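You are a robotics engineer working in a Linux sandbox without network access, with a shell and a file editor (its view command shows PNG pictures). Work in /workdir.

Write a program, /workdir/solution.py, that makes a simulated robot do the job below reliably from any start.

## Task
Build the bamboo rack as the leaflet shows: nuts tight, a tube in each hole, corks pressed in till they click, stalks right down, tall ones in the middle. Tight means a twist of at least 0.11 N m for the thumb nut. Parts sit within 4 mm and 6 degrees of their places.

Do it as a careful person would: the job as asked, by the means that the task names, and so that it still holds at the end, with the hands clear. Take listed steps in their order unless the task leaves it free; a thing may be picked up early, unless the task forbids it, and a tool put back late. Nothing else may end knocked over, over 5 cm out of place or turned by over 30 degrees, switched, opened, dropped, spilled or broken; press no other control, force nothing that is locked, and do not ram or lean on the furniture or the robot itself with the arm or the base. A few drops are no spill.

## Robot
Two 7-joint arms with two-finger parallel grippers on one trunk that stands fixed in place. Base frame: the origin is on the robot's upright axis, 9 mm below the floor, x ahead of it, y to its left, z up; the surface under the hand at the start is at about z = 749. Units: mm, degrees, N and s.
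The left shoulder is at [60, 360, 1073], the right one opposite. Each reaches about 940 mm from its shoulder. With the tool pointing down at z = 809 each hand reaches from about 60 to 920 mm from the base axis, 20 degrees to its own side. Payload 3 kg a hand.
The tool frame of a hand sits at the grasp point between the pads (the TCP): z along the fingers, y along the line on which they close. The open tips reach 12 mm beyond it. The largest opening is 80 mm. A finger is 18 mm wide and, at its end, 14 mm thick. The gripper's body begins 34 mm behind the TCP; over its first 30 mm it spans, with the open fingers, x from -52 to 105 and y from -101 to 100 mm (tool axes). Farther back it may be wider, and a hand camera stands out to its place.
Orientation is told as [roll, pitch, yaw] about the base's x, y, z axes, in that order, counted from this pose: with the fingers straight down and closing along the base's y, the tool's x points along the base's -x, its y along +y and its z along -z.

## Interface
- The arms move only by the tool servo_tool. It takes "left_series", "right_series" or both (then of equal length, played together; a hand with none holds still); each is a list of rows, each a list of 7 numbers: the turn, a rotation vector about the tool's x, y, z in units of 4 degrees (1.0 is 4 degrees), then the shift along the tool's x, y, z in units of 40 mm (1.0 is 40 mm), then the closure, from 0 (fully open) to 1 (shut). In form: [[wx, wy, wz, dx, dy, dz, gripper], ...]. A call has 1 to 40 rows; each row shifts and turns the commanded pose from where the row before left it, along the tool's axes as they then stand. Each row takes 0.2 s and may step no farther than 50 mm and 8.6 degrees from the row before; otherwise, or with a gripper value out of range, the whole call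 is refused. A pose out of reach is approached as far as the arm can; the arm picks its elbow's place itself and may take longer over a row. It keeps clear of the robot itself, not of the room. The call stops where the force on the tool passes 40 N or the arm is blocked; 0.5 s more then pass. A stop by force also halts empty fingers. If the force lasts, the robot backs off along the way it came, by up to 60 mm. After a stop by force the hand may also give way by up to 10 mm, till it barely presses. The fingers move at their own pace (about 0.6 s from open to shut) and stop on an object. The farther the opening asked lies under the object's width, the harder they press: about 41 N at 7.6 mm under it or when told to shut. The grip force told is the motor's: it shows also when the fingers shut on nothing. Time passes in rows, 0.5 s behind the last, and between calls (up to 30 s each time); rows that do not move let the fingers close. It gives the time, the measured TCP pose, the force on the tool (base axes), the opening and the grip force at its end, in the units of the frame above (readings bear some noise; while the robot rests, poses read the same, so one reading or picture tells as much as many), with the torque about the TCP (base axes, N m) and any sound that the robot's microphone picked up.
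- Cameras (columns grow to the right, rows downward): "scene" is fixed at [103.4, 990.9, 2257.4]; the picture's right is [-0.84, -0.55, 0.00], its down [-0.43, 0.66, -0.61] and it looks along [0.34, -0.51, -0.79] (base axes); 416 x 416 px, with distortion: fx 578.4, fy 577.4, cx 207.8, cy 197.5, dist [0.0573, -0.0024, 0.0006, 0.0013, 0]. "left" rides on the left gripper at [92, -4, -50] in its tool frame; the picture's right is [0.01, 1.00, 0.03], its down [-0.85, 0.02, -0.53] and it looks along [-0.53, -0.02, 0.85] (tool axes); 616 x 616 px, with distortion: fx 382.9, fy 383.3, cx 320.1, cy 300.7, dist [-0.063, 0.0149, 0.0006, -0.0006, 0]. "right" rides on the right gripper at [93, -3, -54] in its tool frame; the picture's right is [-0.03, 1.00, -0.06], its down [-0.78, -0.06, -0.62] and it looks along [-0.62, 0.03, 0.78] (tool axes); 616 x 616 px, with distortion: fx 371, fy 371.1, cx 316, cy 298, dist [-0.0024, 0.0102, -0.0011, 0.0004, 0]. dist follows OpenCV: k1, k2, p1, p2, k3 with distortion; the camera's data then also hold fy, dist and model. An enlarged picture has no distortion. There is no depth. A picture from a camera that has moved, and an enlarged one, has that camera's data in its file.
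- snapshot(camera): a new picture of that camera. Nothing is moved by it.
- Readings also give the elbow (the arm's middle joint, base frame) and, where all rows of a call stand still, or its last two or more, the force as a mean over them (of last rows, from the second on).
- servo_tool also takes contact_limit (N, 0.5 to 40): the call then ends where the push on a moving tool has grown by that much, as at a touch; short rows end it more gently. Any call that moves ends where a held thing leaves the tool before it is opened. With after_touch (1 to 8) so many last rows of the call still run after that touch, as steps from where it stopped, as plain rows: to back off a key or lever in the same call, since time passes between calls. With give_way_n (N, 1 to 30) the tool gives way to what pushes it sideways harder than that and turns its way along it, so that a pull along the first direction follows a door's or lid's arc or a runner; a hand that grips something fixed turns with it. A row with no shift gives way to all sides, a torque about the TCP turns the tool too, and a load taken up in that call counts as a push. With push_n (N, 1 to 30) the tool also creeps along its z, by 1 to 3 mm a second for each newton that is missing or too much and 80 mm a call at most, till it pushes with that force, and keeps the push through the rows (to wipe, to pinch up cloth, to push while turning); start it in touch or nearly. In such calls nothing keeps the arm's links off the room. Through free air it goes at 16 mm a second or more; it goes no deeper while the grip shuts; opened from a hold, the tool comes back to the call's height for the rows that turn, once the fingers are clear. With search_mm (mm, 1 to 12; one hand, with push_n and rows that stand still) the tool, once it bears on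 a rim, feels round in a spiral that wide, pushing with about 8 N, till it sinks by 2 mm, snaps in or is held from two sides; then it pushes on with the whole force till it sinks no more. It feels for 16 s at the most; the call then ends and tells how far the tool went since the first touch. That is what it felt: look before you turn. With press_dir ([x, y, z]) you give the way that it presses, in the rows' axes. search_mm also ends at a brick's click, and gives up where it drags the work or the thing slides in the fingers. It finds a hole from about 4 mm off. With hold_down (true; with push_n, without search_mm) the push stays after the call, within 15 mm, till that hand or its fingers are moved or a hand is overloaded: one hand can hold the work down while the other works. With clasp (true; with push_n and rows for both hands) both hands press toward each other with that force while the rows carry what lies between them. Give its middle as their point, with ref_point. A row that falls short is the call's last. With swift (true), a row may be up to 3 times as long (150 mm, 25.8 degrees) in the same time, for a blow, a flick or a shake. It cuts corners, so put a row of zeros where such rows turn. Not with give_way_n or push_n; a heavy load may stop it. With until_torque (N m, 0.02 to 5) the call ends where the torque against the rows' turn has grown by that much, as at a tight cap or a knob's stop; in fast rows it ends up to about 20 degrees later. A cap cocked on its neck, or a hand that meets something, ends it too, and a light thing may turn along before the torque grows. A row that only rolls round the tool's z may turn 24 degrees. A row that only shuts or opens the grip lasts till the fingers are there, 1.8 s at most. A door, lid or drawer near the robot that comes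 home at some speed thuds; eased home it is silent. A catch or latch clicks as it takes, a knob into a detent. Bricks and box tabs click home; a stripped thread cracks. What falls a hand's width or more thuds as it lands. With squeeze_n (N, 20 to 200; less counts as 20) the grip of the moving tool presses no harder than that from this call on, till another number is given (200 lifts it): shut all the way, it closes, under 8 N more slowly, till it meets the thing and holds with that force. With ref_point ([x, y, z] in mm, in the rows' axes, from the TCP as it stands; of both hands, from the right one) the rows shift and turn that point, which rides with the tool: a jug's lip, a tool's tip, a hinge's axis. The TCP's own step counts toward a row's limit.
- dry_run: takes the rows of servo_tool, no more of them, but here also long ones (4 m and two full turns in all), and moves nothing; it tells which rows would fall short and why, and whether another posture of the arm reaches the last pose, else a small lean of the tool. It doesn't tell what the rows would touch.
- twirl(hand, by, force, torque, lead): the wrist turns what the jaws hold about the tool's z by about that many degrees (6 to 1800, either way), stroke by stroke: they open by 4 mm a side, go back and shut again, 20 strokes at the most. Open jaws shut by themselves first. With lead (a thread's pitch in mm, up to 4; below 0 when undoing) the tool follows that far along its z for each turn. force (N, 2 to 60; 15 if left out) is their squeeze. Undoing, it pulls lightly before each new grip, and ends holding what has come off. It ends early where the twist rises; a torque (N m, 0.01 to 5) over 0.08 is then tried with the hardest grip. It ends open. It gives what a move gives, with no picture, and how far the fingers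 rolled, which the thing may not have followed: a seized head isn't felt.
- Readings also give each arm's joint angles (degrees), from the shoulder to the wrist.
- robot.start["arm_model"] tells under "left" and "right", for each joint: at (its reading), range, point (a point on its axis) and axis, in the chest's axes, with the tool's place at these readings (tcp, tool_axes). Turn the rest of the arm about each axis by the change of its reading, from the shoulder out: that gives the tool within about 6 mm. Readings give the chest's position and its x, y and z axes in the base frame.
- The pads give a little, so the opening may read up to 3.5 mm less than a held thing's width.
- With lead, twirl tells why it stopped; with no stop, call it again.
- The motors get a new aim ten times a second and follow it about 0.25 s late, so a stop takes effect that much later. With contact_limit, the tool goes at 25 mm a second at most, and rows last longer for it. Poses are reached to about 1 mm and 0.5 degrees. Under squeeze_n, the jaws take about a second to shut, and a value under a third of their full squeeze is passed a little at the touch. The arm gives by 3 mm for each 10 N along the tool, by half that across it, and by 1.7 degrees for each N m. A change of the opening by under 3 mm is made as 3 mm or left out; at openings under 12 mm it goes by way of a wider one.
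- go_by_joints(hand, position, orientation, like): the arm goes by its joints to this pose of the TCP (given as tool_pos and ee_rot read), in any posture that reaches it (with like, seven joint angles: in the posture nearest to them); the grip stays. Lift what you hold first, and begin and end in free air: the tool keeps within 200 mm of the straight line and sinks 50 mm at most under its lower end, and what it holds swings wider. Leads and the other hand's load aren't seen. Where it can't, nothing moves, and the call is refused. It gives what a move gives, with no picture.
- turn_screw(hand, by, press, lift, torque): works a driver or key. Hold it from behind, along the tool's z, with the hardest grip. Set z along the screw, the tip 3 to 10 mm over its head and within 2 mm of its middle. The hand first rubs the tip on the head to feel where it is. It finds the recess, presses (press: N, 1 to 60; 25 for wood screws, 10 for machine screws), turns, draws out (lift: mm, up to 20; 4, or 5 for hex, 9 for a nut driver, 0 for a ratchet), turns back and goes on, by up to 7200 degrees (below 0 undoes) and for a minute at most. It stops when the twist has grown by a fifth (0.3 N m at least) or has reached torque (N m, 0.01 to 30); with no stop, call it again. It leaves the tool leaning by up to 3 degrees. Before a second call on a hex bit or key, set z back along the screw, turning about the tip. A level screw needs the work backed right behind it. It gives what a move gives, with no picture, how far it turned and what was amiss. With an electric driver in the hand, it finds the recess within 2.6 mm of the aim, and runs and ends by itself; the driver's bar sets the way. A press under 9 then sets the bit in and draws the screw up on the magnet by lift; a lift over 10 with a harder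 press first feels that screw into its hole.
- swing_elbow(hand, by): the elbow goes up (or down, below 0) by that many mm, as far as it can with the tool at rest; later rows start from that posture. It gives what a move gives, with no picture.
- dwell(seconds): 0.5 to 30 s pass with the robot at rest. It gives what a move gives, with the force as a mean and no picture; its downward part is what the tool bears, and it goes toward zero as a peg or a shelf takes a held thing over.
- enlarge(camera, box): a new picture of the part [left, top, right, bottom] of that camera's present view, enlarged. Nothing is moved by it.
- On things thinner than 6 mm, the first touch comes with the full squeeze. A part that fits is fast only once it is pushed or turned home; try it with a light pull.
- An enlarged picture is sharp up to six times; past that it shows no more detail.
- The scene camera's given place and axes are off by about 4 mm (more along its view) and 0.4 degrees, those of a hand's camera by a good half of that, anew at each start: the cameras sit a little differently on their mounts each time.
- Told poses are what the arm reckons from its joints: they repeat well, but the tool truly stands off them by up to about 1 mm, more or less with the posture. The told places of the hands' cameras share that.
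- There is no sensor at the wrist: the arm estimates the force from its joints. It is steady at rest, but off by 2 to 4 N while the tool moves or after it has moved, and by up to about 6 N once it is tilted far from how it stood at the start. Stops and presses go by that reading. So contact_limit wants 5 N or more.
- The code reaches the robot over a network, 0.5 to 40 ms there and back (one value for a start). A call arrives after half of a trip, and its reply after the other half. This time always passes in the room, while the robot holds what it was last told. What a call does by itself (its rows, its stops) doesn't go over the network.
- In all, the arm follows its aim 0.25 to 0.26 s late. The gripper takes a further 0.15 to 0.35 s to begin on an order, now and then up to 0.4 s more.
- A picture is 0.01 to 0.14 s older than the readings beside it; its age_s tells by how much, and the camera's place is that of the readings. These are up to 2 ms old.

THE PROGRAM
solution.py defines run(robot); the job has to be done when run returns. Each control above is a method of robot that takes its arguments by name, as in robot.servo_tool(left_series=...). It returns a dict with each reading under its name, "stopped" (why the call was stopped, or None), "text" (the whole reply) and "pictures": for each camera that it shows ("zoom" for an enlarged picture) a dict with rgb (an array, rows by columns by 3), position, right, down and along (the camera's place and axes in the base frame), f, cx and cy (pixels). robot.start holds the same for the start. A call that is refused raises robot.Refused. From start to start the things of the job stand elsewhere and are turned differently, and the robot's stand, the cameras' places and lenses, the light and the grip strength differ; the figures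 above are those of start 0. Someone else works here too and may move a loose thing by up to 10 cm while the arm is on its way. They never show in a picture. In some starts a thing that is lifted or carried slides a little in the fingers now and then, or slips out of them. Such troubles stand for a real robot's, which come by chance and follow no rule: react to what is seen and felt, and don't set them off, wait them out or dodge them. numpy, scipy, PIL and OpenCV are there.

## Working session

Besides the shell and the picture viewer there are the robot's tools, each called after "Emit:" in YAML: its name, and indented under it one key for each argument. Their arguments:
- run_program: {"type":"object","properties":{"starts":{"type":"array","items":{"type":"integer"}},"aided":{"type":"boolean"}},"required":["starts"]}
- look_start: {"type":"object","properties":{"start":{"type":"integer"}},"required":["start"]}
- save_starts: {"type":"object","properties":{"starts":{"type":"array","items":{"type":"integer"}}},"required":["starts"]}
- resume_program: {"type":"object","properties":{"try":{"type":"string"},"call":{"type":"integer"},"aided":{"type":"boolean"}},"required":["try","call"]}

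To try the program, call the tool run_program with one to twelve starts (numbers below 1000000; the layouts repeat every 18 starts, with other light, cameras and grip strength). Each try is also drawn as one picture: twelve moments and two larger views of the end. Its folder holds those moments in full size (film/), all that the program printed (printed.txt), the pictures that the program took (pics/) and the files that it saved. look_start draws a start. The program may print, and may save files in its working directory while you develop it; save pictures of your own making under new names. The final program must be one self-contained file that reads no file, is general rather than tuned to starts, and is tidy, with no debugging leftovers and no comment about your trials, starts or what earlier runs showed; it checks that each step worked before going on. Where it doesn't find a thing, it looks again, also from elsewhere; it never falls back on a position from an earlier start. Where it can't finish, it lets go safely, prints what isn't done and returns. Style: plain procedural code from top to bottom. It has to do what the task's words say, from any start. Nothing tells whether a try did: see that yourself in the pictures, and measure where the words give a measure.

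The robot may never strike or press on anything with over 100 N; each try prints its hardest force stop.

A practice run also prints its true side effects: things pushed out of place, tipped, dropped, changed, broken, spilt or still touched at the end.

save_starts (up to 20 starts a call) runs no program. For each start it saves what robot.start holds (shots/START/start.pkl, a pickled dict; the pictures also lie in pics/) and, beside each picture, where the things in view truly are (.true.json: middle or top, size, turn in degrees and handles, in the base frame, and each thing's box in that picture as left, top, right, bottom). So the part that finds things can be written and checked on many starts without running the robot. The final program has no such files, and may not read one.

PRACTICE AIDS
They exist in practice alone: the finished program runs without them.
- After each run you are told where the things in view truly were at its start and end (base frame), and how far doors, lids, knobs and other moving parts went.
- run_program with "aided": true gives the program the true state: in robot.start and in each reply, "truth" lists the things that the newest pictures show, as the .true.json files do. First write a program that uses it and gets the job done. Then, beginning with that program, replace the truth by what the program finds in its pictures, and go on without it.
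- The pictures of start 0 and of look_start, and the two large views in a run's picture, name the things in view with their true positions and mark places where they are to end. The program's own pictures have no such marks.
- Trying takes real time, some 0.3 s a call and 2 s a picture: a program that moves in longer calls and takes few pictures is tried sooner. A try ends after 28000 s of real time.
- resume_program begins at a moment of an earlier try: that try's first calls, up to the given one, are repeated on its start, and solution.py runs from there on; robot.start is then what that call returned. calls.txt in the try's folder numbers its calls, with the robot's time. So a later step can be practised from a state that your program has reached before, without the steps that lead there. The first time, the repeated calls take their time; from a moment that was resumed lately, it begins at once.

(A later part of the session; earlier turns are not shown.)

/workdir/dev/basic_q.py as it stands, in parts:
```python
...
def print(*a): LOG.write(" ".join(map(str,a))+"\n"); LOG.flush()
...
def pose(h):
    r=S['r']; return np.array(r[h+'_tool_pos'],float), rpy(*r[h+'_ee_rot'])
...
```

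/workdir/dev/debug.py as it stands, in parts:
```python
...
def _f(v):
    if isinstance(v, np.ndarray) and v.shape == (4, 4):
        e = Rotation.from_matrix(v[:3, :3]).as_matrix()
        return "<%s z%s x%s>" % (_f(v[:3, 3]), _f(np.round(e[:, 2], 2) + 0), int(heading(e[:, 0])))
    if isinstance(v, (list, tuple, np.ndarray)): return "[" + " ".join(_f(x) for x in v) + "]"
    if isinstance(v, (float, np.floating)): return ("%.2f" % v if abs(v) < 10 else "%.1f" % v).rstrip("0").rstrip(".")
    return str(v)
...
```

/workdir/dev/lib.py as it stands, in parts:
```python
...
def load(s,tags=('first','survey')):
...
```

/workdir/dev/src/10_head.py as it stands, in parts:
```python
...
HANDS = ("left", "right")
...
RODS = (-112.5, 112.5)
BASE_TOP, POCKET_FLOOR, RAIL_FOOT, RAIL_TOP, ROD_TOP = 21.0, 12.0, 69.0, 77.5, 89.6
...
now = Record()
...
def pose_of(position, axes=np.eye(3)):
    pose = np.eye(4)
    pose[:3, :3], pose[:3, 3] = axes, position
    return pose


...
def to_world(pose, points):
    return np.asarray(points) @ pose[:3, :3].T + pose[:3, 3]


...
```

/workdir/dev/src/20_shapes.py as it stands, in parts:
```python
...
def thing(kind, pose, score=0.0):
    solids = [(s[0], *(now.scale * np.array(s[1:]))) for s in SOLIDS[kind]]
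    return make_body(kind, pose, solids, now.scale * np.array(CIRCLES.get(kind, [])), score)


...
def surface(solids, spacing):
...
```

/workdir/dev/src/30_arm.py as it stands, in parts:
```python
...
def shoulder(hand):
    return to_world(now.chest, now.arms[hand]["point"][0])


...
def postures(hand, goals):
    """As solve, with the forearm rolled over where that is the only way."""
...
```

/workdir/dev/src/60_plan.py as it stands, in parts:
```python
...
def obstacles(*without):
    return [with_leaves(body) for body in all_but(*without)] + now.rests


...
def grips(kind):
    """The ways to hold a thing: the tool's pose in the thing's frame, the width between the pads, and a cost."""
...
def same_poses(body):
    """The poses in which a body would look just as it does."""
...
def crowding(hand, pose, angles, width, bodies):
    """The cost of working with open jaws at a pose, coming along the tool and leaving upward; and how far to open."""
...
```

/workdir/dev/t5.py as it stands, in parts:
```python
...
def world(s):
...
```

```bash
cd /workdir/dev; cat src/80_steps.py; cat build.py debug.py lib.py t5.py
```

```text
# ---------------------------------------------------------------- the job

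def sighted(body, views, reach=8.0):
    """A resting body, found again near where it was."""
    others = all_but(body)
    shifts = grid(span(reach, 0.7), span(reach, 0.7), [0])
    body = placed(body, shifted(body.pose, shifts[scores([body], views, shifts, others).argmax()]))
    body = fit([[body]], [(pose_of(middle_of(body)), (2, 2, 0.3), (0.1, 0.1, 2))], views, (1.5, 0.8, 0.5, 0.3), others)[0][0]
    body.score = scores([body], views, others=others)[0]
    return body


def pick_up(plan):
    """Looks at the part once more from close by, takes it and lifts it clear."""
    hand, part = plan.hand, getattr(plan.pick.body, "origin", plan.pick.body)
    travel(hand, backed(plan.pick.pose, 55), plan.pick.width)
    view = look(hand)
    seen = sighted(part, [view])
    note("sighted", part.kind, seen.score, difference(part.pose, seen.pose))
    show("pick", [view], [seen])
    if seen.score < 0.35:
        now.lost = part
        raise Setback(f"the {part.kind} is not where it was")
    grasp = seen.pose @ inverse(part.pose) @ plan.pick.pose
    follow(hand, [backed(grasp, 32)], pace=15)
    if not follow(hand, [grasp], pace=5, contact_limit=7):
        note("touched", miss(hand, grasp))
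        if miss(hand, grasp) > 3:
            now.lost = part
            raise Setback(f"something is in the way of the {part.kind}")
        grasp = shifted(grasp, UP * (tool(hand)[2, 3] + 1 - grasp[2, 3]))
    settle(hand, grasp, 0.5)
    set_jaws(hand, 0, squeeze_n=20 if part.kind in STEM else 200)
    now.held = Record(hand=hand, kind=part.kind, width=opening(hand),
                      pose=inverse(tool(hand)) @ grasp @ inverse(plan.grip.pose))
    now.held.pose[1, 3] = inverse(plan.grip.pose)[1, 3]
    now.parts = [other for other in now.parts if other is not part]
    if not -4.5 < opening(hand) - plan.grip.width < 2:
        now.lost, now.held = part, None
        raise Setback(f"the jaws missed the {part.kind}")
    follow(hand, [shifted(tool(hand), UP * (4 if part.kind == "base" else 45))], pace=15)
    check_hold(hand)


def release(hand, width):
    set_jaws(hand, width)
    now.held = None
    follow(hand, [backed(tool(hand), 55)], pace=20)


def measure_hold(views, group, first):
    """Fits the held part and the rack to the views, and notes where both are."""
    hand, part = now.held.hand, held_part()
    if first:
        shifts = grid(span(8, 0.7), [0], span(10, 0.7)) @ tool(hand)[:3, :3].T
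        swings = [thing(part.kind, tool(hand) @ pose_of(0, turn(Y_AXIS, angle)) @ now.held.pose) for angle in span(12, 1.5)]
        match = np.array([scores([body], views, shifts, group) for body in swings])
        match -= 0.004 * (np.linalg.norm(shifts, axis=1) + abs(span(12, 1.5))[:, None])
        swing, shift = np.unravel_index(match.argmax(), match.shape)
        part = placed(part, shifted(swings[swing].pose, shifts[shift]))
        shifts = grid(span(6, 0.7), span(6, 0.7), [0])
        shift = shifts[scores(group, views, shifts, [part]).argmax()]
        group = [placed(body, shifted(body.pose, shift)) for body in group]
    slacks = [(tool(hand), (1.5, 0.7, 1.5), (0.5, 2, 0.5)), (group[0].pose, (2, 2, 0.7), (0.1, 0.1, 1))]
    (part,), group = fit([[part], group], slacks, views, (1.5, 0.8, 0.5, 0.3), spacing=1.5)
    part.score, group[0].score = scores([part], views, others=group)[0], scores(group, views, others=[part])[0]
    note("measured", part.score, difference(now.held.pose, inverse(tool(hand)) @ part.pose) * [1, 1, 1, 57, 57, 57], "rack", group[0].score, difference(now.base.pose, group[0].pose) * [1, 1, 1, 57, 57, 57])
    show("align", views, [part] + group)
    return part, group


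def line_up(kind, x):
    """Brings the held part upright and exactly over its seat; gives the tool's pose at which its foot meets the rack."""
    hand = now.held.hand
    for attempt in range(5):
        entry = now.base.pose @ pose_of(now.scale * np.array([x, 0, ENTRY[kind]]))
        spots = to_world(entry, [[now.scale * end, 0, 0] for end in (RODS if kind == "rail" else (0,))])
        views = [look(hand)] + [look(OTHER[hand], spot + UP * length_of(kind) / 5, 42 + length_of(kind) / 4) for spot in spots]
        part, group = measure_hold(views, rack(), attempt == 0)
        now.held.pose, now.base = inverse(tool(hand)) @ part.pose, group[0]
        entry = now.base.pose @ pose_of(now.scale * np.array([x, 0, ENTRY[kind]]))
        if kind == "rail":
            entry = entry @ pose_of(0, turn(UP, 0 if entry[:3, 0] @ part.pose[:3, 0] > 0 else 180))
        else:
            entry[:3, :3] = turn_onto(part.pose[:3, 2], UP) @ part.pose[:3, :3]
        error = difference(part.pose, entry)
        goal = entry @ inverse(now.held.pose)
        note("error", error * [1, 1, 1, 57, 57, 57])
        settle(hand, shifted(goal, UP * HOVER / 2), 0.25)
        check_hold(hand)
        if np.hypot(*error[:2]) < 1.0 and np.degrees(np.linalg.norm(error[3:])) < 1.5:
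            return goal
    raise Setback(f"the {kind} would not line up")


def mount(kind, x, z):
    seat = thing(kind, now.base.pose @ pose_of(now.scale * np.array([x, 0, z])))
    ways = [way for way in grips(kind) if abs(way.lean) <= {"nut": 0, "cork": 45}.get(kind, 90)]
    plan = plan_transfer([part for part in now.parts if part.kind == kind], [seat], ways)
    hand, depth = plan.hand, now.scale * (ENTRY[kind] - z)
    above = shifted(plan.put.pose, UP * (depth + HOVER))
    pick_up(plan)
    watch(OTHER[hand], seat.pose[:3, 3] + UP * (depth + HOVER / 2), [above, plan.put.pose, shifted(above, 80 * UP), tool(hand)])
    travel(hand, above)
    entry = line_up(kind, x)
    home = shifted(entry, -UP * depth)
    follow(hand, [shifted(home, -UP * 1.5)], pace=5, contact_limit=6)
    note("inserted", difference(home, tool(hand)))
    show("in", [look(OTHER[hand], seat.pose[:3, 3] + UP * depth, 45)], [])
    if kind == "nut":
        for _ in range(4):
            call("twirl", hand=hand, by=1800, lead=1.0, torque=0.15)
            show("twirl", [look(OTHER[hand], seat.pose[:3, 3] + UP * depth, 45)], [])
            if "1800" not in now.read["text"] and now.read["stopped"]:
                break
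    if kind == "cork":
        follow(hand, [], rest=12, push_n=28, press_dir=(-UP @ tool(hand)[:3, :3]).tolist())
        note("pressed", difference(home, tool(hand)))
    release(hand, plan.put.width)
    views = [look(hand), look(OTHER[hand], seat.pose[:3, 3] + UP * max(depth, length_of(kind) / 2), 60)]
    now.mounted.append((kind, pose_of(now.scale * np.array([x, 0, z]))))
    show("done", views, rack())


def run(robot):
    start = robot.start
    vars(now).update(robot=robot, read=dict(start), arms=start["arm_model"], closure=dict.fromkeys(HANDS, 0.0),
                     chest=pose_of(start["chest position"], np.transpose(start["chest axes"])), scale=1.0, table=745.0,
                     camera_error=dict.fromkeys(HANDS, np.eye(4)), scenery=[], rests=[], parts=[], mounted=[], held=None, lost=None)
    now.base = thing("base", pose_of([700, 0, now.table]))
    now.lens = {hand: make_view(start["pictures"][hand], hand, []) for hand in HANDS}
    now.camera = {hand: inverse(tool(hand)) @ now.lens[hand].pose for hand in HANDS}
    survey()
    build()


def build():
    for step in STEPS[len(now.mounted):]:
        checkpoint(step)
        mount(*step)
"""build.py [final] [stop=N] [resume=RUN:CALL] [exp=file] [keep=0]"""
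import sys,glob,re
A=dict(a.split('=') if '=' in a else (a,1) for a in sys.argv[1:])
s=''.join(open(f).read() for f in sorted(glob.glob('/workdir/dev/src/*.py')))
if 'final' in A:
    s=''.join(l for l in s.splitlines(True) if not re.match(r'\s*(note|show|checkpoint)\(',l))
else:
    s+=open('/workdir/dev/debug.py').read()+f"STOP={A.get('stop')}\nKEEP={A.get('keep',1)}\nEXPERIMENT=None\n"
    if 'resume' in A:
        r,c=A['resume'].split(':'); s+=f"RESUME=({c},{open(f'/workdir/runs/{r}/state{c}.pkl','rb').read()!r})\n"
    else: s+="RESUME=None\n"
    if 'exp' in A: s+=open(A['exp']).read()
compile(s,'solution.py','exec'); open('/workdir/solution.py','w').write(s); print(s.count('\n'),'lines')

# ================= development aids (not part of the final program)
import pickle, time, traceback, os
_LOG = open("log.txt", "w"); _T0 = time.time(); _N = [0, 0]
def _f(v):
    if isinstance(v, np.ndarray) and v.shape == (4, 4):
        e = Rotation.from_matrix(v[:3, :3]).as_matrix()
        return "<%s z%s x%s>" % (_f(v[:3, 3]), _f(np.round(e[:, 2], 2) + 0), int(heading(e[:, 0])))
    if isinstance(v, (list, tuple, np.ndarray)): return "[" + " ".join(_f(x) for x in v) + "]"
    if isinstance(v, (float, np.floating)): return ("%.2f" % v if abs(v) < 10 else "%.1f" % v).rstrip("0").rstrip(".")
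    return str(v)
def note(*a):
    _LOG.write("%4d %5.0f #%d " % (time.time() - _T0, getattr(now, "read", {}).get("time_s", 0), _N[0]) + " ".join(_f(x) for x in a) + "\n"); _LOG.flush()
def show(tag, views, bodies):
    ims = []
    for view in views:
        im = view.rgb.copy()
        for b in bodies:
            P, _ = shown_edges(view, [b], max(.5, 6 * pixel_size(view, b.pose[:3, 3])), [o for o in bodies if o is not b])
            for u in project(view, P): cv2.circle(im, (int(u[0] * 8), int(u[1] * 8)), 5, (255, 0, 255), -1, cv2.LINE_AA, 3)
        ims.append(im[::-1, ::-1])
    _N[1] += 1
    cv2.imwrite("d%03d_%s.jpg" % (_N[1], tag), np.hstack(ims)[..., ::-1]); note("pic", _N[1], tag)
    if KEEP: pickle.dump(dict(scale=now.scale, views=[dict(jpg=cv2.imencode(".jpg", v.rgb, [1, 97, cv2.IMWRITE_JPEG_SAMPLING_FACTOR, cv2.IMWRITE_JPEG_SAMPLING_FACTOR_444])[1], pose=v.pose, f=v.f, centre=v.centre, hand=v.hand, hands=v.hands) for v in views], bodies=bodies, state=_state()), open("d%03d.pkl" % _N[1], "wb"))
def _state():
    s = {k: v for k, v in vars(now).items() if k != "robot"}
    s["read"] = {k: v for k, v in s["read"].items() if k != "pictures"}
    s["lens"] = {h: Record(f=v.f, centre=v.centre, size=v.size, pose=v.pose) for h, v in s["lens"].items()}
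    return s
class _Stop(BaseException): pass
def checkpoint(*a):
    note("=====", *a); pickle.dump(_state(), open("state%d.pkl" % _N[0], "wb"))
    if STOP is not None and len(now.mounted) >= STOP: raise _Stop
class _Robot:
    def __init__(s, r): s.r = r; s.start = r.start; s.Refused = r.Refused
    def __getattr__(s, name):
        def f(**k):
            try: r = getattr(s.r, name)(**k)
            except s.r.Refused as e: _N[0] += 1; note("REFUSED", name, e); raise
            _N[0] += 1
            if name not in ("snapshot", "enlarge"):
                h = k.get("hand") or ("left" if "left_series" in k else "right")
                extra = [l for l in r["text"].split("\n") if l and not l.startswith(("left_", "right_", "chest", "time_s"))]
                _LOG.write("          #%d . %s %s %s %s -> %s F%s w%s %s\n" % (_N[0], name[:5], h[0], len(k.get(h + "_series", [])), _f([(a, b) for a, b in k.items() if "series" not in a and a != "hand"]), _f(r.get(h + "_tool_pos")), _f(r.get(h + "_contact_force")), r.get(h + "_grip_width"), " | ".join(extra) + (" STOPPED=%s" % r["stopped"] if r["stopped"] else "")))
            return r
        return f
_run = run
def run(robot):
    try:
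        if RESUME:
            vars(now).update(pickle.loads(RESUME[1])); _N[0] = RESUME[0]; now.robot = _Robot(robot); now.read.update(robot.start)
            (EXPERIMENT or build)()
        else: _run(_Robot(robot))
    except _Stop: pass
    except Exception: note(traceback.format_exc()); print("CRASH", traceback.format_exc()[-600:])
    note("END")
import glob,pickle,os,sys,time,json
os.environ.setdefault('OMP_NUM_THREADS','1'); os.environ.setdefault('OPENBLAS_NUM_THREADS','1')
for _f in sorted(glob.glob('/workdir/dev/src/*.py')): exec(compile(open(_f).read(),_f,'exec'))
np.set_printoptions(precision=2,suppress=True,linewidth=170)
NAMES={'rack base':'base','brass sleeve':'sleeve','tube rail':'rail','glass tube':'tube','short bamboo stalk':'short stalk','tall bamboo stalk':'tall stalk','thumb nut':'nut','cork':'cork'}
def load(s,tags=('first','survey')):
    A=pickle.load(open(f'/workdir/data/{s}/pics.pkl','rb'))
    now.scale=1.0; now.camera_error={h:np.eye(4) for h in HANDS}
    def hands(p):
        if 'read' not in p: return [gripper(pose_of(*p['tool']),80)]
        return [gripper(pose_of(p['read'][h+'_tool_pos'],tool_axes(*p['read'][h+'_ee_rot'])),80) for h in HANDS]
    V=[make_view(p,p['cam'],hands(p)) for p in A if p['tag'] in ('first','survey')]
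    f=f'/workdir/data/{s}/cal2.pkl'
    if os.path.exists(f):
        poses,now.camera_error,pts=pickle.load(open(f,'rb'))
        for v,p in zip(V,poses): v.pose=p
    else:
        pts=calibrate(V); pickle.dump(([v.pose for v in V],now.camera_error,pts),open(f,'wb'))
    if 'geo' in tags: V=[make_view(p,p['cam'],hands(p)) for p in A if p['tag']=='geo' and 'box' in p]
    T=[dict(t,kind=NAMES[t['name']]) for t in A[0]['truth']]
    return V,pts,T
def draw(view,bodies,k=1,col=(255,0,255),spacing=None,im=None):
    if im is None: im=cv2.resize(view.rgb,None,fx=k,fy=k,interpolation=cv2.INTER_CUBIC)
    for b in bodies:
        sp=spacing or max(.5,5*pixel_size(view,b.pose[:3,3])/k)
        P,_=shown_edges(view,[b],sp,[o for o in bodies if o is not b])
        for u in project(view,P): cv2.circle(im,(int(((u[0]+.5)*k-.5)*8),int(((u[1]+.5)*k-.5)*8)),5,col,-1,cv2.LINE_AA,3)
    return im
def sheet(ims,cols,size=None,out='/workdir/view/m.png',tags=None):
    c=[]
    for i,im in enumerate(ims):
        im=np.ascontiguousarray(im[::-1,::-1])
        if size: im=cv2.resize(im,(size,size),interpolation=cv2.INTER_AREA)
        if tags: cv2.putText(im,str(tags[i]),(4,16),0,.5,(255,0,0),2)
        c.append(im)
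    while len(c)%cols: c.append(0*c[0])
    cv2.imwrite(out,np.vstack([np.hstack(c[i:i+cols]) for i in range(0,len(c),cols)])[...,::-1])
def cmp(found,T):
    out=[]
    for b in found:
        m=middle_of(b); c=[t for t in T if t['kind']==b.kind]
        t=min(c,key=lambda t:np.linalg.norm(np.array(t['centre'])-m)) if c else None
        e=np.linalg.norm(np.array(t['centre'])-m) if t else 99
        out.append('%s%.2f/%s%s'%(b.kind[0] if 'stalk' in b.kind else '',b.score,'%.1f'%e if e<20 else '?' if b.kind=='cork' else 'XXX',' t%d'%tilt(b.pose) if tilt(b.pose)>3 else ''))
    return ', '.join(out)
def fixed(s):
    V,pts,T=load(s); f=f'/workdir/data/{s}/fixed.pkl'; c=np.array(T[0]['centre'],float)
    if not os.path.exists(f):
        base=find_boards('base',V,c,(100,100),[T[0]['foot_top_z'][0]],True)[0]; now.scale=base.scale; now.table=base.pose[2,3]
        L=c+[0,290,0];R=c+[0,-290,0]; L[0]=R[0]=730
        rail=find_boards('rail',V,L,(200,200),[now.table+18],True)[0]; now.scale=rail.scale
        sc=find_mat('tube holder',V,L)+find_mat('stalk holder',V,R)
        pickle.dump((now.scale,now.table,[(b.kind,b.pose) for b in [base,rail]+sc]),open(f,'wb'))
    now.scale,now.table,B=pickle.load(open(f,'rb')); B=[thing(*b) for b in B]; now.base=B[0]; B+=find_leaflet(pts,V); now.scenery=B[2:]
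    return V,pts,T,B,np.array([730,c[1],0])
exec(open('/workdir/dev/debug.py').read().split('def note')[0].replace('open("log.txt", "w")','None'))
def note(*a): print(*[_f(x) for x in a])
def show(*a): pass
def checkpoint(*a): pass
def state(run,n):
    vars(now).update(pickle.load(open(f'/workdir/runs/{run}/state{n}.pkl','rb')))
def shot(run,n):
    d=pickle.load(open(f'/workdir/runs/{run}/d{n:03d}.pkl','rb')); vars(now).update(d['state']); V=[]
    for v in d['views']:
        w=make_view(dict(rgb=cv2.imdecode(v['jpg'],1),f=v['f'],cx=v['centre'][0],cy=v['centre'][1],right=X_AXIS,down=Y_AXIS,along=UP,position=UP),v['hand'],v['hands']); w.pose=v['pose']; V.append(w)
    return V,d['bodies']
from lib import *
def world(s):
    V,pts,T,O,C=fixed(s); C[0]=780; f=f'/workdir/data/{s}/world.pkl'
    st=pickle.load(open(f'/workdir/shots/{s}/start.pkl','rb'))
    vars(now).update(read=st,arms=st['arm_model'],chest=pose_of(st['chest position'],np.transpose(st['chest axes'])),mounted=[],held=None,parts=[O[1]],rests=[thing('rests',O[2].pose)])
    if not os.path.exists(f):
        for kind in ("short stalk", "tube", "cork", "sleeve", "nut"): find_missing(kind,V,C,(300,640))
        pickle.dump(([(b.kind,b.pose) for b in now.parts],find_table_edge(V,O[0].pose[:3,3])),open(f,'wb')); print(s,len(now.parts),[c for c in cmp(now.parts,T).split(',') if 'XXX' in c])
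    P,now.table_edge=pickle.load(open(f,'rb')); now.parts=[thing(*p) for p in P]
    err=now.camera_error; now.camera_error=dict.fromkeys(HANDS,np.eye(4))
    now.lens = {hand: make_view(st["pictures"][hand], hand, []) for hand in HANDS}
    now.camera = {hand: inverse(tool(hand)) @ now.lens[hand].pose for hand in HANDS}; now.camera_error=err
    return V
if __name__=='__main__':
  for s in map(int,sys.argv[1:]):
    world(s)
    for kind,x,z in STEPS:
        t=time.time(); seat = thing(kind, now.base.pose @ pose_of(now.scale * np.array([x, 0, z])))
        ways = [way for way in grips(kind) if abs(way.lean) <= {"nut": 0, "cork": 45}.get(kind, 90)]
        print(kind,x,len(ways),end=' '); plan = plan_transfer([part for part in now.parts if part.kind == kind], [seat], ways); print('    %.1fs'%(time.time()-t))
        if plan: now.parts=[p for p in now.parts if p is not plan.pick.body]
        now.mounted.append((kind, pose_of(now.scale * np.array([x, 0, z]))))
```

View /workdir/start0/pics/000_scene.png

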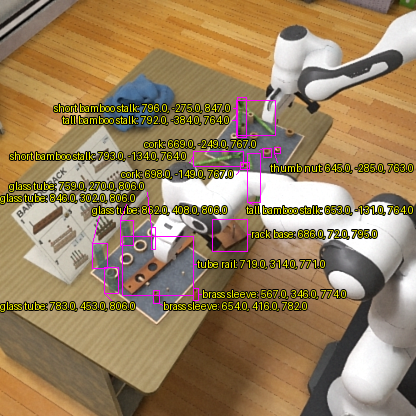

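```bash
cd /workdir/dev; cat > t6.py <<'E'
from t5 import *
world(14)
print(now.base.pose, now.scale)
for x in RODS:
    seat = thing('sleeve', now.base.pose @ pose_of(now.scale * np.array([x, 0, BASE_TOP])))
    print(seat.pose[:3,3],[np.linalg.norm((seat.pose[:3,3]-shoulder(h))[:2]) for h in HANDS])
    for w in grips('sleeve'):
        if w.lean in(0,15,-15):
            for hand in HANDS:
                poses=same_poses(seat)@w.pose; a,c=postures(hand,poses); k=c.argmin()
                print(hand,w.lean,w.pose[:3,3],c[k],crowding(hand,poses[k],a[k],w.width,obstacles()))
for p in now.parts: print(p.kind,_f(p.pose),[int(np.linalg.norm((p.pose[:3,3]-shoulder(h))[:2])) for h in HANDS])
E
sed -i 's/^from t5 import \*/from t5 import *\nfrom lib import _f/' t6.py; python3 t6.py
```

```text
[[  0.82   0.57   0.   664.37]
 [ -0.57   0.82  -0.    18.78]
 [ -0.     0.     1.   736.9 ]
 [  0.     0.     0.     1.  ]] 0.9906870533975273
[572.94  82.49 757.79] [np.float64(583.1123295917187), np.float64(677.6606175730515)]
left -15 [-0.83  0.   41.73] 0.0 (np.float64(2.3164911738274636), np.float64(27.275206515526868))
right -15 [-0.83  0.   41.73] 0.0 (np.float64(2.316491173827609), np.float64(27.275206515526868))
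left -15 [-0.83  0.   26.87] 0.0 (inf, 0)
right -15 [-0.83  0.   26.87] 0.0 (inf, 0)
left 0 [ 0.    0.   41.84] 0.0 (np.float64(3.7621658975604886), np.float64(27.275206515526868))
right 0 [ 0.    0.   41.84] 0.0 (np.float64(3.7621658975604886), np.float64(27.275206515526868))
left 0 [ 0.    0.   26.98] 0.0 (inf, 0)
right 0 [ 0.    0.   26.98] 0.0 (inf, 0)
left 15 [ 0.83  0.   41.73] 0.0 (np.float64(2.3164911738274636), np.float64(27.275206515526868))
right 15 [ 0.83  0.   41.73] 0.0 (np.float64(2.3164911738274636), np.float64(27.275206515526868))
left 15 [ 0.83  0.   26.87] 0.0 (inf, 0)
right 15 [ 0.83  0.   26.87] 0.0 (inf, 0)
[755.82 -44.95 757.62] [np.float64(804.9929404670486), np.float64(764.0842906419612)]
left -15 [-0.83  0.   41.73] 0.0 (np.float64(2.316491173827638), np.float64(27.275206515526868))
right -15 [-0.83  0.   41.73] 0.0 (np.float64(2.316491173827638), np.float64(27.275206515526868))
left -15 [-0.83  0.   26.87] 0.0 (inf, 0)
right -15 [-0.83  0.   26.87] 0.0 (inf, 0)
left 0 [ 0.    0.   41.84] inf (np.float64(3.7621658975605237), np.float64(27.275206515526868))
right 0 [ 0.    0.   41.84] 0.0 (np.float64(3.7621658975605237), np.float64(27.275206515526868))
left 0 [ 0.    0.   26.98] inf (inf, 0)
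right 0 [ 0.    0.   26.98] 0.0 (inf, 0)
left 15 [ 0.83  0.   41.73] 0.0 (np.float64(2.3164911738275147), np.float64(27.275206515526868))
right 15 [ 0.83  0.   41.73] 0.0 (np.float64(2.3164911738276004), np.float64(27.275206515526868))
left 15 [ 0.83  0.   26.87] 0.0 (inf, 0)
right 15 [ 0.83  0.   26.87] 0.0 (inf, 0)
rail <[661 289.6 754.1] z[0 0 1] x92> [605, 885]
short stalk <[833.4 -272.7 745.6] z[0 0 1] x0> [999, 778]
short stalk <[815.3 -181.5 742.7] z[0 0 1] x0> [929, 776]
tall stalk <[873.9 -332.5 749.4] z[-0.13 0.99 0.05] x6> [1068, 814]
tall stalk <[794.9 -405.6 749.9] z[0.93 0.37 0.01] x-67> [1061, 736]
tube <[799.3 456 737.2] z[0 0 1] x0> [745, 1101]
tube <[788.6 340.9 744] z[0 0 1] x0> [728, 1011]
tube <[750.6 204.2 744] z[0 0.01 1] x0> [707, 892]
tube <[747.8 263.5 743.8] z[0 0 1] x0> [694, 928]
cork <[751.6 -244.3 744.6] z[0.01 0.01 1] x0> [918, 701]
cork <[783 -281.1 744.6] z[0.01 0.01 1] x0> [966, 727]
cork <[753.7 -353.8 744.5] z[0.01 0 1] x0> [995, 694]
cork <[758.3 -138.2 737] z[0.02 0.01 1] x0> [857, 732]
sleeve <[604 170.1 744.7] z[0 0.01 1] x0> [576, 759]
sleeve <[820.5 209.8 736.7] z[0 0.01 1] x0> [775, 950]
nut <[696.3 -335.4 744.3] z[0.07 0.03 1] x0> [942, 637]
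nut <[619.2 -206.2 744.3] z[0.01 0.08 1] x0> [795, 580]
```

```bash
cd /workdir/dev; (nohup python3 t5.py 0 1 2 3 4 5 6 7 8 9 10 11 12 13 15 16 17 > /tmp/t5.out 2>&1 &); python3 build.py stop=1
```

```text
1400 lines
```

Emit:
run_program:
  starts: [14]

```text
start 14: the program ran to its end; ended at 103 s after 56 calls; force stops 0; side effects: none; picture: runs/010_start14/film.png
truly, at the start (base frame, mm): rack base middle [665.0, 19.0, 782.0], turned 145.0 degrees; brass sleeve middle [821.0, 210.0, 761.0], turned -77.0 degrees; brass sleeve middle [604.0, 170.0, 769.0], turned 85.0 degrees; tube rail middle [661.0, 290.0, 759.0], turned -88.0 degrees; glass tube middle [800.0, 456.0, 785.0], turned -144.0 degrees; glass tube middle [789.0, 341.0, 793.0], turned -16.0 degrees; glass tube middle [748.0, 264.0, 793.0], turned -151.0 degrees; glass tube middle [751.0, 204.0, 793.0], turned -178.0 degrees; short bamboo stalk middle [815.0, -181.0, 832.0], turned -67.0 degrees; tall bamboo stalk middle [860.0, -230.0, 756.0], turned -172.0 degrees; tall bamboo stalk middle [891.0, -367.0, 752.0], turned 112.0 degrees; short bamboo stalk middle [834.0, -273.0, 832.0], turned 4.0 degrees; thumb nut middle [619.0, -205.0, 751.0], turned 24.0 degrees; thumb nut middle [697.0, -335.0, 751.0], turned -2.0 degrees; cork middle [759.0, -138.0, 748.0], turned 93.0 degrees; cork middle [752.0, -244.0, 755.0], turned 68.0 degrees
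truly, at the end (base frame, mm): rack base middle [664.0, 19.0, 782.0], turned 145.0 degrees; brass sleeve middle [821.0, 210.0, 761.0], turned -77.0 degrees; brass sleeve middle [572.0, 83.0, 782.0], turned 65.0 degrees; tube rail middle [661.0, 290.0, 759.0], turned -88.0 degrees; glass tube middle [800.0, 456.0, 785.0], turned -144.0 degrees; glass tube middle [789.0, 341.0, 793.0], turned -16.0 degrees; glass tube middle [748.0, 264.0, 793.0], turned -151.0 degrees; glass tube middle [751.0, 204.0, 793.0], turned -178.0 degrees; tall bamboo stalk middle [891.0, -367.0, 752.0], turned 112.0 degrees; thumb nut middle [619.0, -205.0, 751.0], turned 24.0 degrees; cork middle [759.0, -138.0, 748.0], turned 93.0 degrees; cork middle [754.0, -354.0, 755.0], turned -88.0 degrees; parts board middle [676.0, 290.0, 749.0], turned -88.0 degrees; leaflet middle [947.0, 210.0, 860.0], turned -81.0 degrees; parts board middle [776.0, -285.0, 760.0], turned -74.0 degrees
```

```bash
cd /workdir; cut -c1-330 runs/010_start14/log.txt; ls runs/010_start14
```

```text
          #1 . servo l 6 [] -> [540.4 260 1127] F[-0.1 -0.1 -1.2] w79.9 left joints allow a turn about the tool's z of: [190.0, -150.0]
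          #3 . servo r 7 [] -> [534.6 -96.6 1125.9] F[0.5 -1 -0.3] w79.9 right joints allow a turn about the tool's z of: [120.0, -200.0]
          #5 . servo l 9 [] -> [380.7 520 1150.6] F[-0.4 0.6 0.5] w79.9 left joints allow a turn about the tool's z of: [240.0, -210.0]
          #6 . servo r 6 [] -> [613.7 19.7 1035.1] F[0.9 -1.3 0.9] w79.9 right joints allow a turn about the tool's z of: [80.0, -270.0]
          #8 . servo r 6 [] -> [685.3 -93.7 1060.3] F[0.4 0.6 -0.2] w79.9 right joints allow a turn about the tool's z of: [120.0, -220.0]
          #10 . servo r 12 [] -> [667.4 -138.4 1045] F[1.4 0.7 0.5] w79.9 right joints allow a turn about the tool's z of: [40.0, -300.0]
          #12 . servo r 10 [] -> [565 -271.4 1042.6] F[2.1 0.1 -0.5] w79.9 right joints allow a turn about the tool's z of: [110.0, -220.0]
          #14 . servo r 6 [] -> [729.3 -321.2 1059.9] F[-0.2 -0.8 0.5] w79.9 right joints allow a turn about the tool's z of: [120.0, -220.0]
          #16 . servo r 14 [] -> [723.9 -404.6 1043.3] F[1.3 -0.5 0.3] w79.9 right joints allow a turn about the tool's z of: [220.0, -130.0]
          #18 . servo r 12 [] -> [379.7 -519.1 1149.4] F[1.7 1 -0.1] w79.9 right joints allow a turn about the tool's z of: [210.0, -240.0]
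          #19 . servo l 16 [] -> [616.2 16.7 1035.7] F[-0.7 0.2 0] w79.9 left joints allow a turn about the tool's z of: [270.0, -80.0]
          #21 . servo l 6 [] -> [699 122.1 1060.9] F[0 -0.1 -0.5] w79.9 left joints allow a turn about the tool's z of: [220.0, -120.0]
          #23 . servo l 12 [] -> [664.1 175.9 1046.4] F[0.7 -1 0.5] w79.9 left joints allow a turn about the tool's z of: [300.0, -40.0]
          #25 . servo l 10 [] -> [568.1 306.1 1045.2] F[0.2 -1.4 0.4] w79.9 left joints allow a turn about the tool's z of: [220.0, -110.0]
          #27 . servo l 6 [] -> [732.2 357.3 1058.7] F[0.2 1.7 -0.4] w79.9 left joints allow a turn about the tool's z of: [220.0, -120.0]
          #29 . servo l 14 [] -> [729.5 434.3 1045.7] F[-0.1 -0.7 0.5] w79.9 left joints allow a turn about the tool's z of: [140.0, -220.0]
  69    42 #30 survey 0.99 737.2 [[leaflet <[895.9 238.6 818] z[0.49 0.08 0.87] x9> 0] [mat <[678.5 291.6 735.9] z[0 0 1] x-87> 0.66] [tube holder <[743.4 382.1 745] z[0 0 1] x-87> 0.9] [tube holder <[745.9 322.9 745.1] z[0 0 1] x-87> 0.85] [tube holder <[748.4 263.7 745.3] z[0 0 1] x-87> 0.77] [tube holder <[750.9 204.6 745.3] 
  69    42 #30 pic 1 survey
  69    42 #30 ===== [sleeve -112.5 21]
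  76    42 #30 plan [left lean 45 [2.26 0 40.9] pick <[606.2 170.1 785.9] z[-0.7 0.12 -0.71] x169> 27.3 6.71 put <[575.1 81.4 798.8] z[-0.61 0.35 -0.71] x149> 27.3 6.64]
          #31 . servo l 17 [] -> [644.1 163.1 824.8] F[-1 1.9 -0.9] w27.4 left joints allow a turn about the tool's z of: [230.0, -120.0]
  96    76 #32 sighted sleeve 0.74 [-0.13 -0.04 -0.05 -0 0 -0]
  96    76 #32 pic 2 pick
          #33 . servo l 3 [] -> [628.4 166 808.8] F[-0.6 1.9 -1.2] w27.4 left joints allow a turn about the tool's z of: [240.0, -120.0]
          #34 . servo l 8 [[contact_limit 7]] -> [605.8 170.7 786.1] F[0.8 1.1 1.3] w27.4 left joints allow a turn about the tool's z of: [240.0, -120.0]
          #35 . servo l 2 [] -> [606.2 169.4 785.4] F[-1.1 1.6 0.1] w27.4 left joints allow a turn about the tool's z of: [240.0, -120.0]
          #36 . servo l 2 [] -> [606.2 170.3 786.7] F[-0.7 1.2 -0.3] w27.4 left joints allow a turn about the tool's z of: [240.0, -120.0]
          #37 . servo l 2 [] -> [606 170.4 785.4] F[-1.5 1.4 0.3] w27.4 left joints allow a turn about the tool's z of: [240.0, -120.0]
          #38 . servo l 2 [[squeeze_n 200]] -> [606.1 170.4 785.5] F[-1.4 1.4 0.5] w12.6 left joints allow a turn about the tool's z of: [240.0, -120.0]
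          #39 . servo l 5 [] -> [606.1 170.5 830.1] F[-0.1 2.3 -2.2] w12.6 left joints allow a turn about the tool's z of: [240.0, -120.0]
 103    85 #39 watch right 28 5.35 <[474.3 -79.7 1005] z[0.23 0.41 -0.88] x-120>
          #40 . servo r 14 [] -> [474.1 -79.8 1005] F[2.2 -1.7 -0.3] w79.9 right joints allow a turn about the tool's z of: [180.0, -220.0]
          #41 . servo l 9 [] -> [574.6 80.3 879.1] F[-0.1 2.1 -0.7] w12.6 left joints allow a turn about the tool's z of: [230.0, -130.0]
 111    91 #43 measured 0.79 [0.58 0.21 -0.59 0 -0.03 0.01] rack 0.88 [-0.27 0.64 0.56 -0.03 -0.07 -0]
 111    91 #43 pic 3 align
 111    91 #43 error [-0.07 1.59 -13.1 -0.27 0.15 0]
          #44 . servo l 2 [] -> [574.6 82.4 871.9] F[0.1 0.8 -0.7] w12.6 left joints allow a turn about the tool's z of: [230.0, -130.0]
          #45 . servo l 2 [] -> [574.6 82.4 871.9] F[-0.5 0.6 -1.3] w12.6 left joints allow a turn about the tool's z of: [230.0, -130.0]
          #46 . servo l 2 [] -> [575 82.1 872.2] F[0.4 0.9 -1] w12.6 left joints allow a turn about the tool's z of: [230.0, -130.0]
 116    94 #48 measured 0.8 [-0.04 -0.13 0.03 0.12 -0.17 0.12] rack 0.87 [0.02 -0.1 0.08 -0.01 -0.04 -0.05]
 116    94 #48 pic 4 align
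 116    94 #48 error [-0.06 0.06 -6.14 0.17 -0.26 -0]
          #49 . servo l 2 [] -> [575 82 872.2] F[0.3 2 -0.9] w12.6 left joints allow a turn about the tool's z of: [230.0, -130.0]
          #50 . servo l 2 [] -> [574.8 82 872] F[0.3 1.7 -1.2] w12.6 left joints allow a turn about the tool's z of: [230.0, -130.0]
          #51 . servo l 17 [[contact_limit 6]] -> [574.1 81.8 798.6] F[-0.9 1.5 1.5] w12.6 left joints allow a turn about the tool's z of: [230.0, -130.0]
 123   100 #51 inserted [-0.66 -0.25 0.47 -0 0 -0]
 124   100 #52 pic 5 in
          #53 . servo l 2 [] -> [574.3 81.8 797.3] F[-0.4 0.3 -0.3] w27.5 left joints allow a turn about the tool's z of: [230.0, -130.0]
          #54 . servo l 4 [] -> [608 62.5 835.9] F[-0.7 0.4 -1.1] w27.5 left joints allow a turn about the tool's z of: [220.0, -130.0]
 127   103 #56 pic 6 done
 127   103 #56 ===== [sleeve 112.5 21]
 127   103 #56 END
calls.txt
d001.pkl
d001_survey.jpg
d002.pkl
d002_pick.jpg
d003.pkl
d003_align.jpg
d004.pkl
d004_align.jpg
d005.pkl
d005_in.jpg
d006.pkl
d006_done.jpg
film
film.png
log.txt
pics
printed.txt
solution.py
state30.pkl
state56.pkl
```

View /workdir/runs/010_start14/d004_align.jpg

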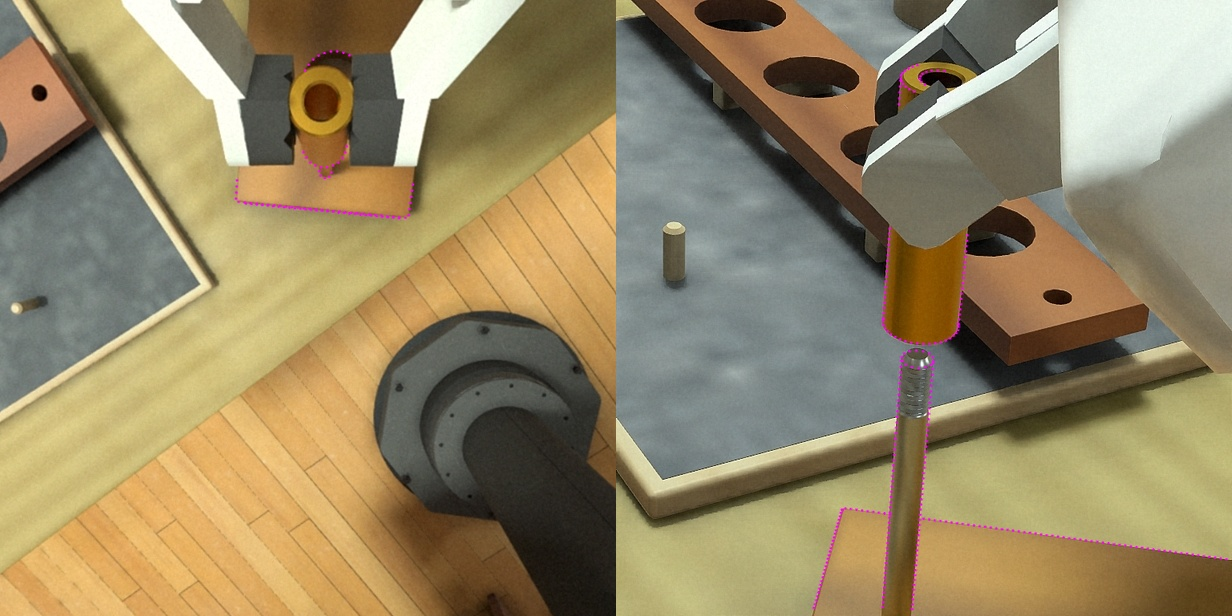

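```bash
cd /workdir; sed -i 's/if l and not l.startswith(("left_", "right_", "chest", "time_s"))/if l and not l.startswith(("left_", "right_", "chest", "time_s")) and "joints allow" not in l/' dev/debug.py; grep -c . /tmp/t5.out; grep -B0 -E "None|^[0-9]" /tmp/t5.out | cut -c1-100
```

```text
0
```

```bash
sleep 420; grep -c . /tmp/t5.out; grep -E "None|^[0-9]" /tmp/t5.out | cut -c1-60 | tr '\n' ';' | sed 's/plan None//g; s/;\([0-9]\)/\n\1/g'
```

```text
228
0 17 [];nut -112.5 1 ;cork 75 7 ;short stalk 75 46 
1 17 [];nut -112.5 1 ;short stalk 75 46 
2 17 [];nut -112.5 1 ;tube 75 23 ;cork 75 7 
3 17 [];nut -112.5 1 
4 17 [];nut -112.5 1 ;tube 75 35 ;short stalk 75 47 
5 17 [];nut 112.5 1 ;tube 75 35 ;cork 75 7 ;short stalk 75 47 
6 17 [];nut 112.5 1 ;
```

```bash
cd /workdir/dev; cat > t7.py <<'E'
import pickle,numpy as np
for s in range(18):
    A=pickle.load(open(f'/workdir/data/{s}/pics.pkl','rb'))
    T0=A[0]['truth']; out=set()
    for i,p in enumerate(A):
        for t in p.get('truth') or []:
            c=[u for u in T0 if u['name']==t['name']]
            if c and t['name']!='cork':
                d=min(np.linalg.norm(np.array(u['centre'])-t['centre']) for u in c)
                if d>4: out.add((t['name'],int(d)))
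    print(s,len(A),sum(bool(p.get('truth')) for p in A),out)
E
python3 t7.py; grep -E "None|^[0-9]" /tmp/t5.out | cut -c1-60 | tr '\n' ';' | sed 's/plan None//g; s/;\([0-9]\)/\n\1/g'
```

```text
0 62 62 set()
1 14 14 set()
2 14 14 set()
3 14 14 set()
4 14 14 set()
5 14 14 set()
6 14 14 set()
7 14 14 set()
8 14 14 set()
9 14 14 set()
10 14 14 set()
11 14 14 set()
12 14 14 set()
13 14 14 set()
14 14 14 set()
15 14 14 set()
16 14 14 set()
17 14 14 set()
0 17 [];nut -112.5 1 ;cork 75 7 ;short stalk 75 46 
1 17 [];nut -112.5 1 ;short stalk 75 46 
2 17 [];nut -112.5 1 ;tube 75 23 ;cork 75 7 
3 17 [];nut -112.5 1 
4 17 [];nut -112.5 1 ;tube 75 35 ;short stalk 75 47 
5 17 [];nut 112.5 1 ;tube 75 35 ;cork 75 7 ;short stalk 75 47 
6 17 [];nut 112.5 1 ;
```

```bash
cd /workdir/dev; cat >> lib.py <<'E'
COL={'base':(150,90,40),'rail':(190,110,70),'sleeve':(220,170,0),'nut':(255,0,0),'tube':(0,170,200),'cork':(200,0,200),'short stalk':(0,200,0),'tall stalk':(0,110,0),'mat':(215,215,225),'leaflet':(170,170,170),'hand':(0,0,255)}
def topview(extra=(),k=0.7,title=''):
    y0=now.scenery[0].pose[1,3]-290; im=np.full((int(620*k),int(1000*k),3),255,np.uint8)
    px=lambda P:np.int32(np.c_[(y0+500-P[:,1])*k,(1040-P[:,0])*k])
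    for b in sorted(obstacles(),key=lambda b:b.kind!='mat')+list(extra):
        for s in b.solids:
            h=cv2.convexHull(px(to_world(b.pose,surface([s],5)))); c=COL.get(b.kind,(90,90,90))
            if b.kind in('hand','leaflet') or 'holder' in b.kind or any(b is e for e in extra): cv2.polylines(im,[h],True,c,1)
            else: cv2.fillPoly(im,[h],c)
    a=np.radians(np.arange(-80,80,2))
    for h in HANDS: cv2.polylines(im,[px(shoulder(h)[:2]+790*np.c_[np.cos(a),np.sin(a)])],False,(255,150,150),1)
    cv2.polylines(im,[px(to_world(now.table_edge,[[0,-700,0],[0,700,0]]))],False,(0,0,0),1)
    cv2.putText(im,str(title),(4,20),0,.7,(0,0,0),2); return im[::-1,::-1]
E
sleep 500; ls /workdir/data/*/world.pkl | wc -l
```

```text
15
```

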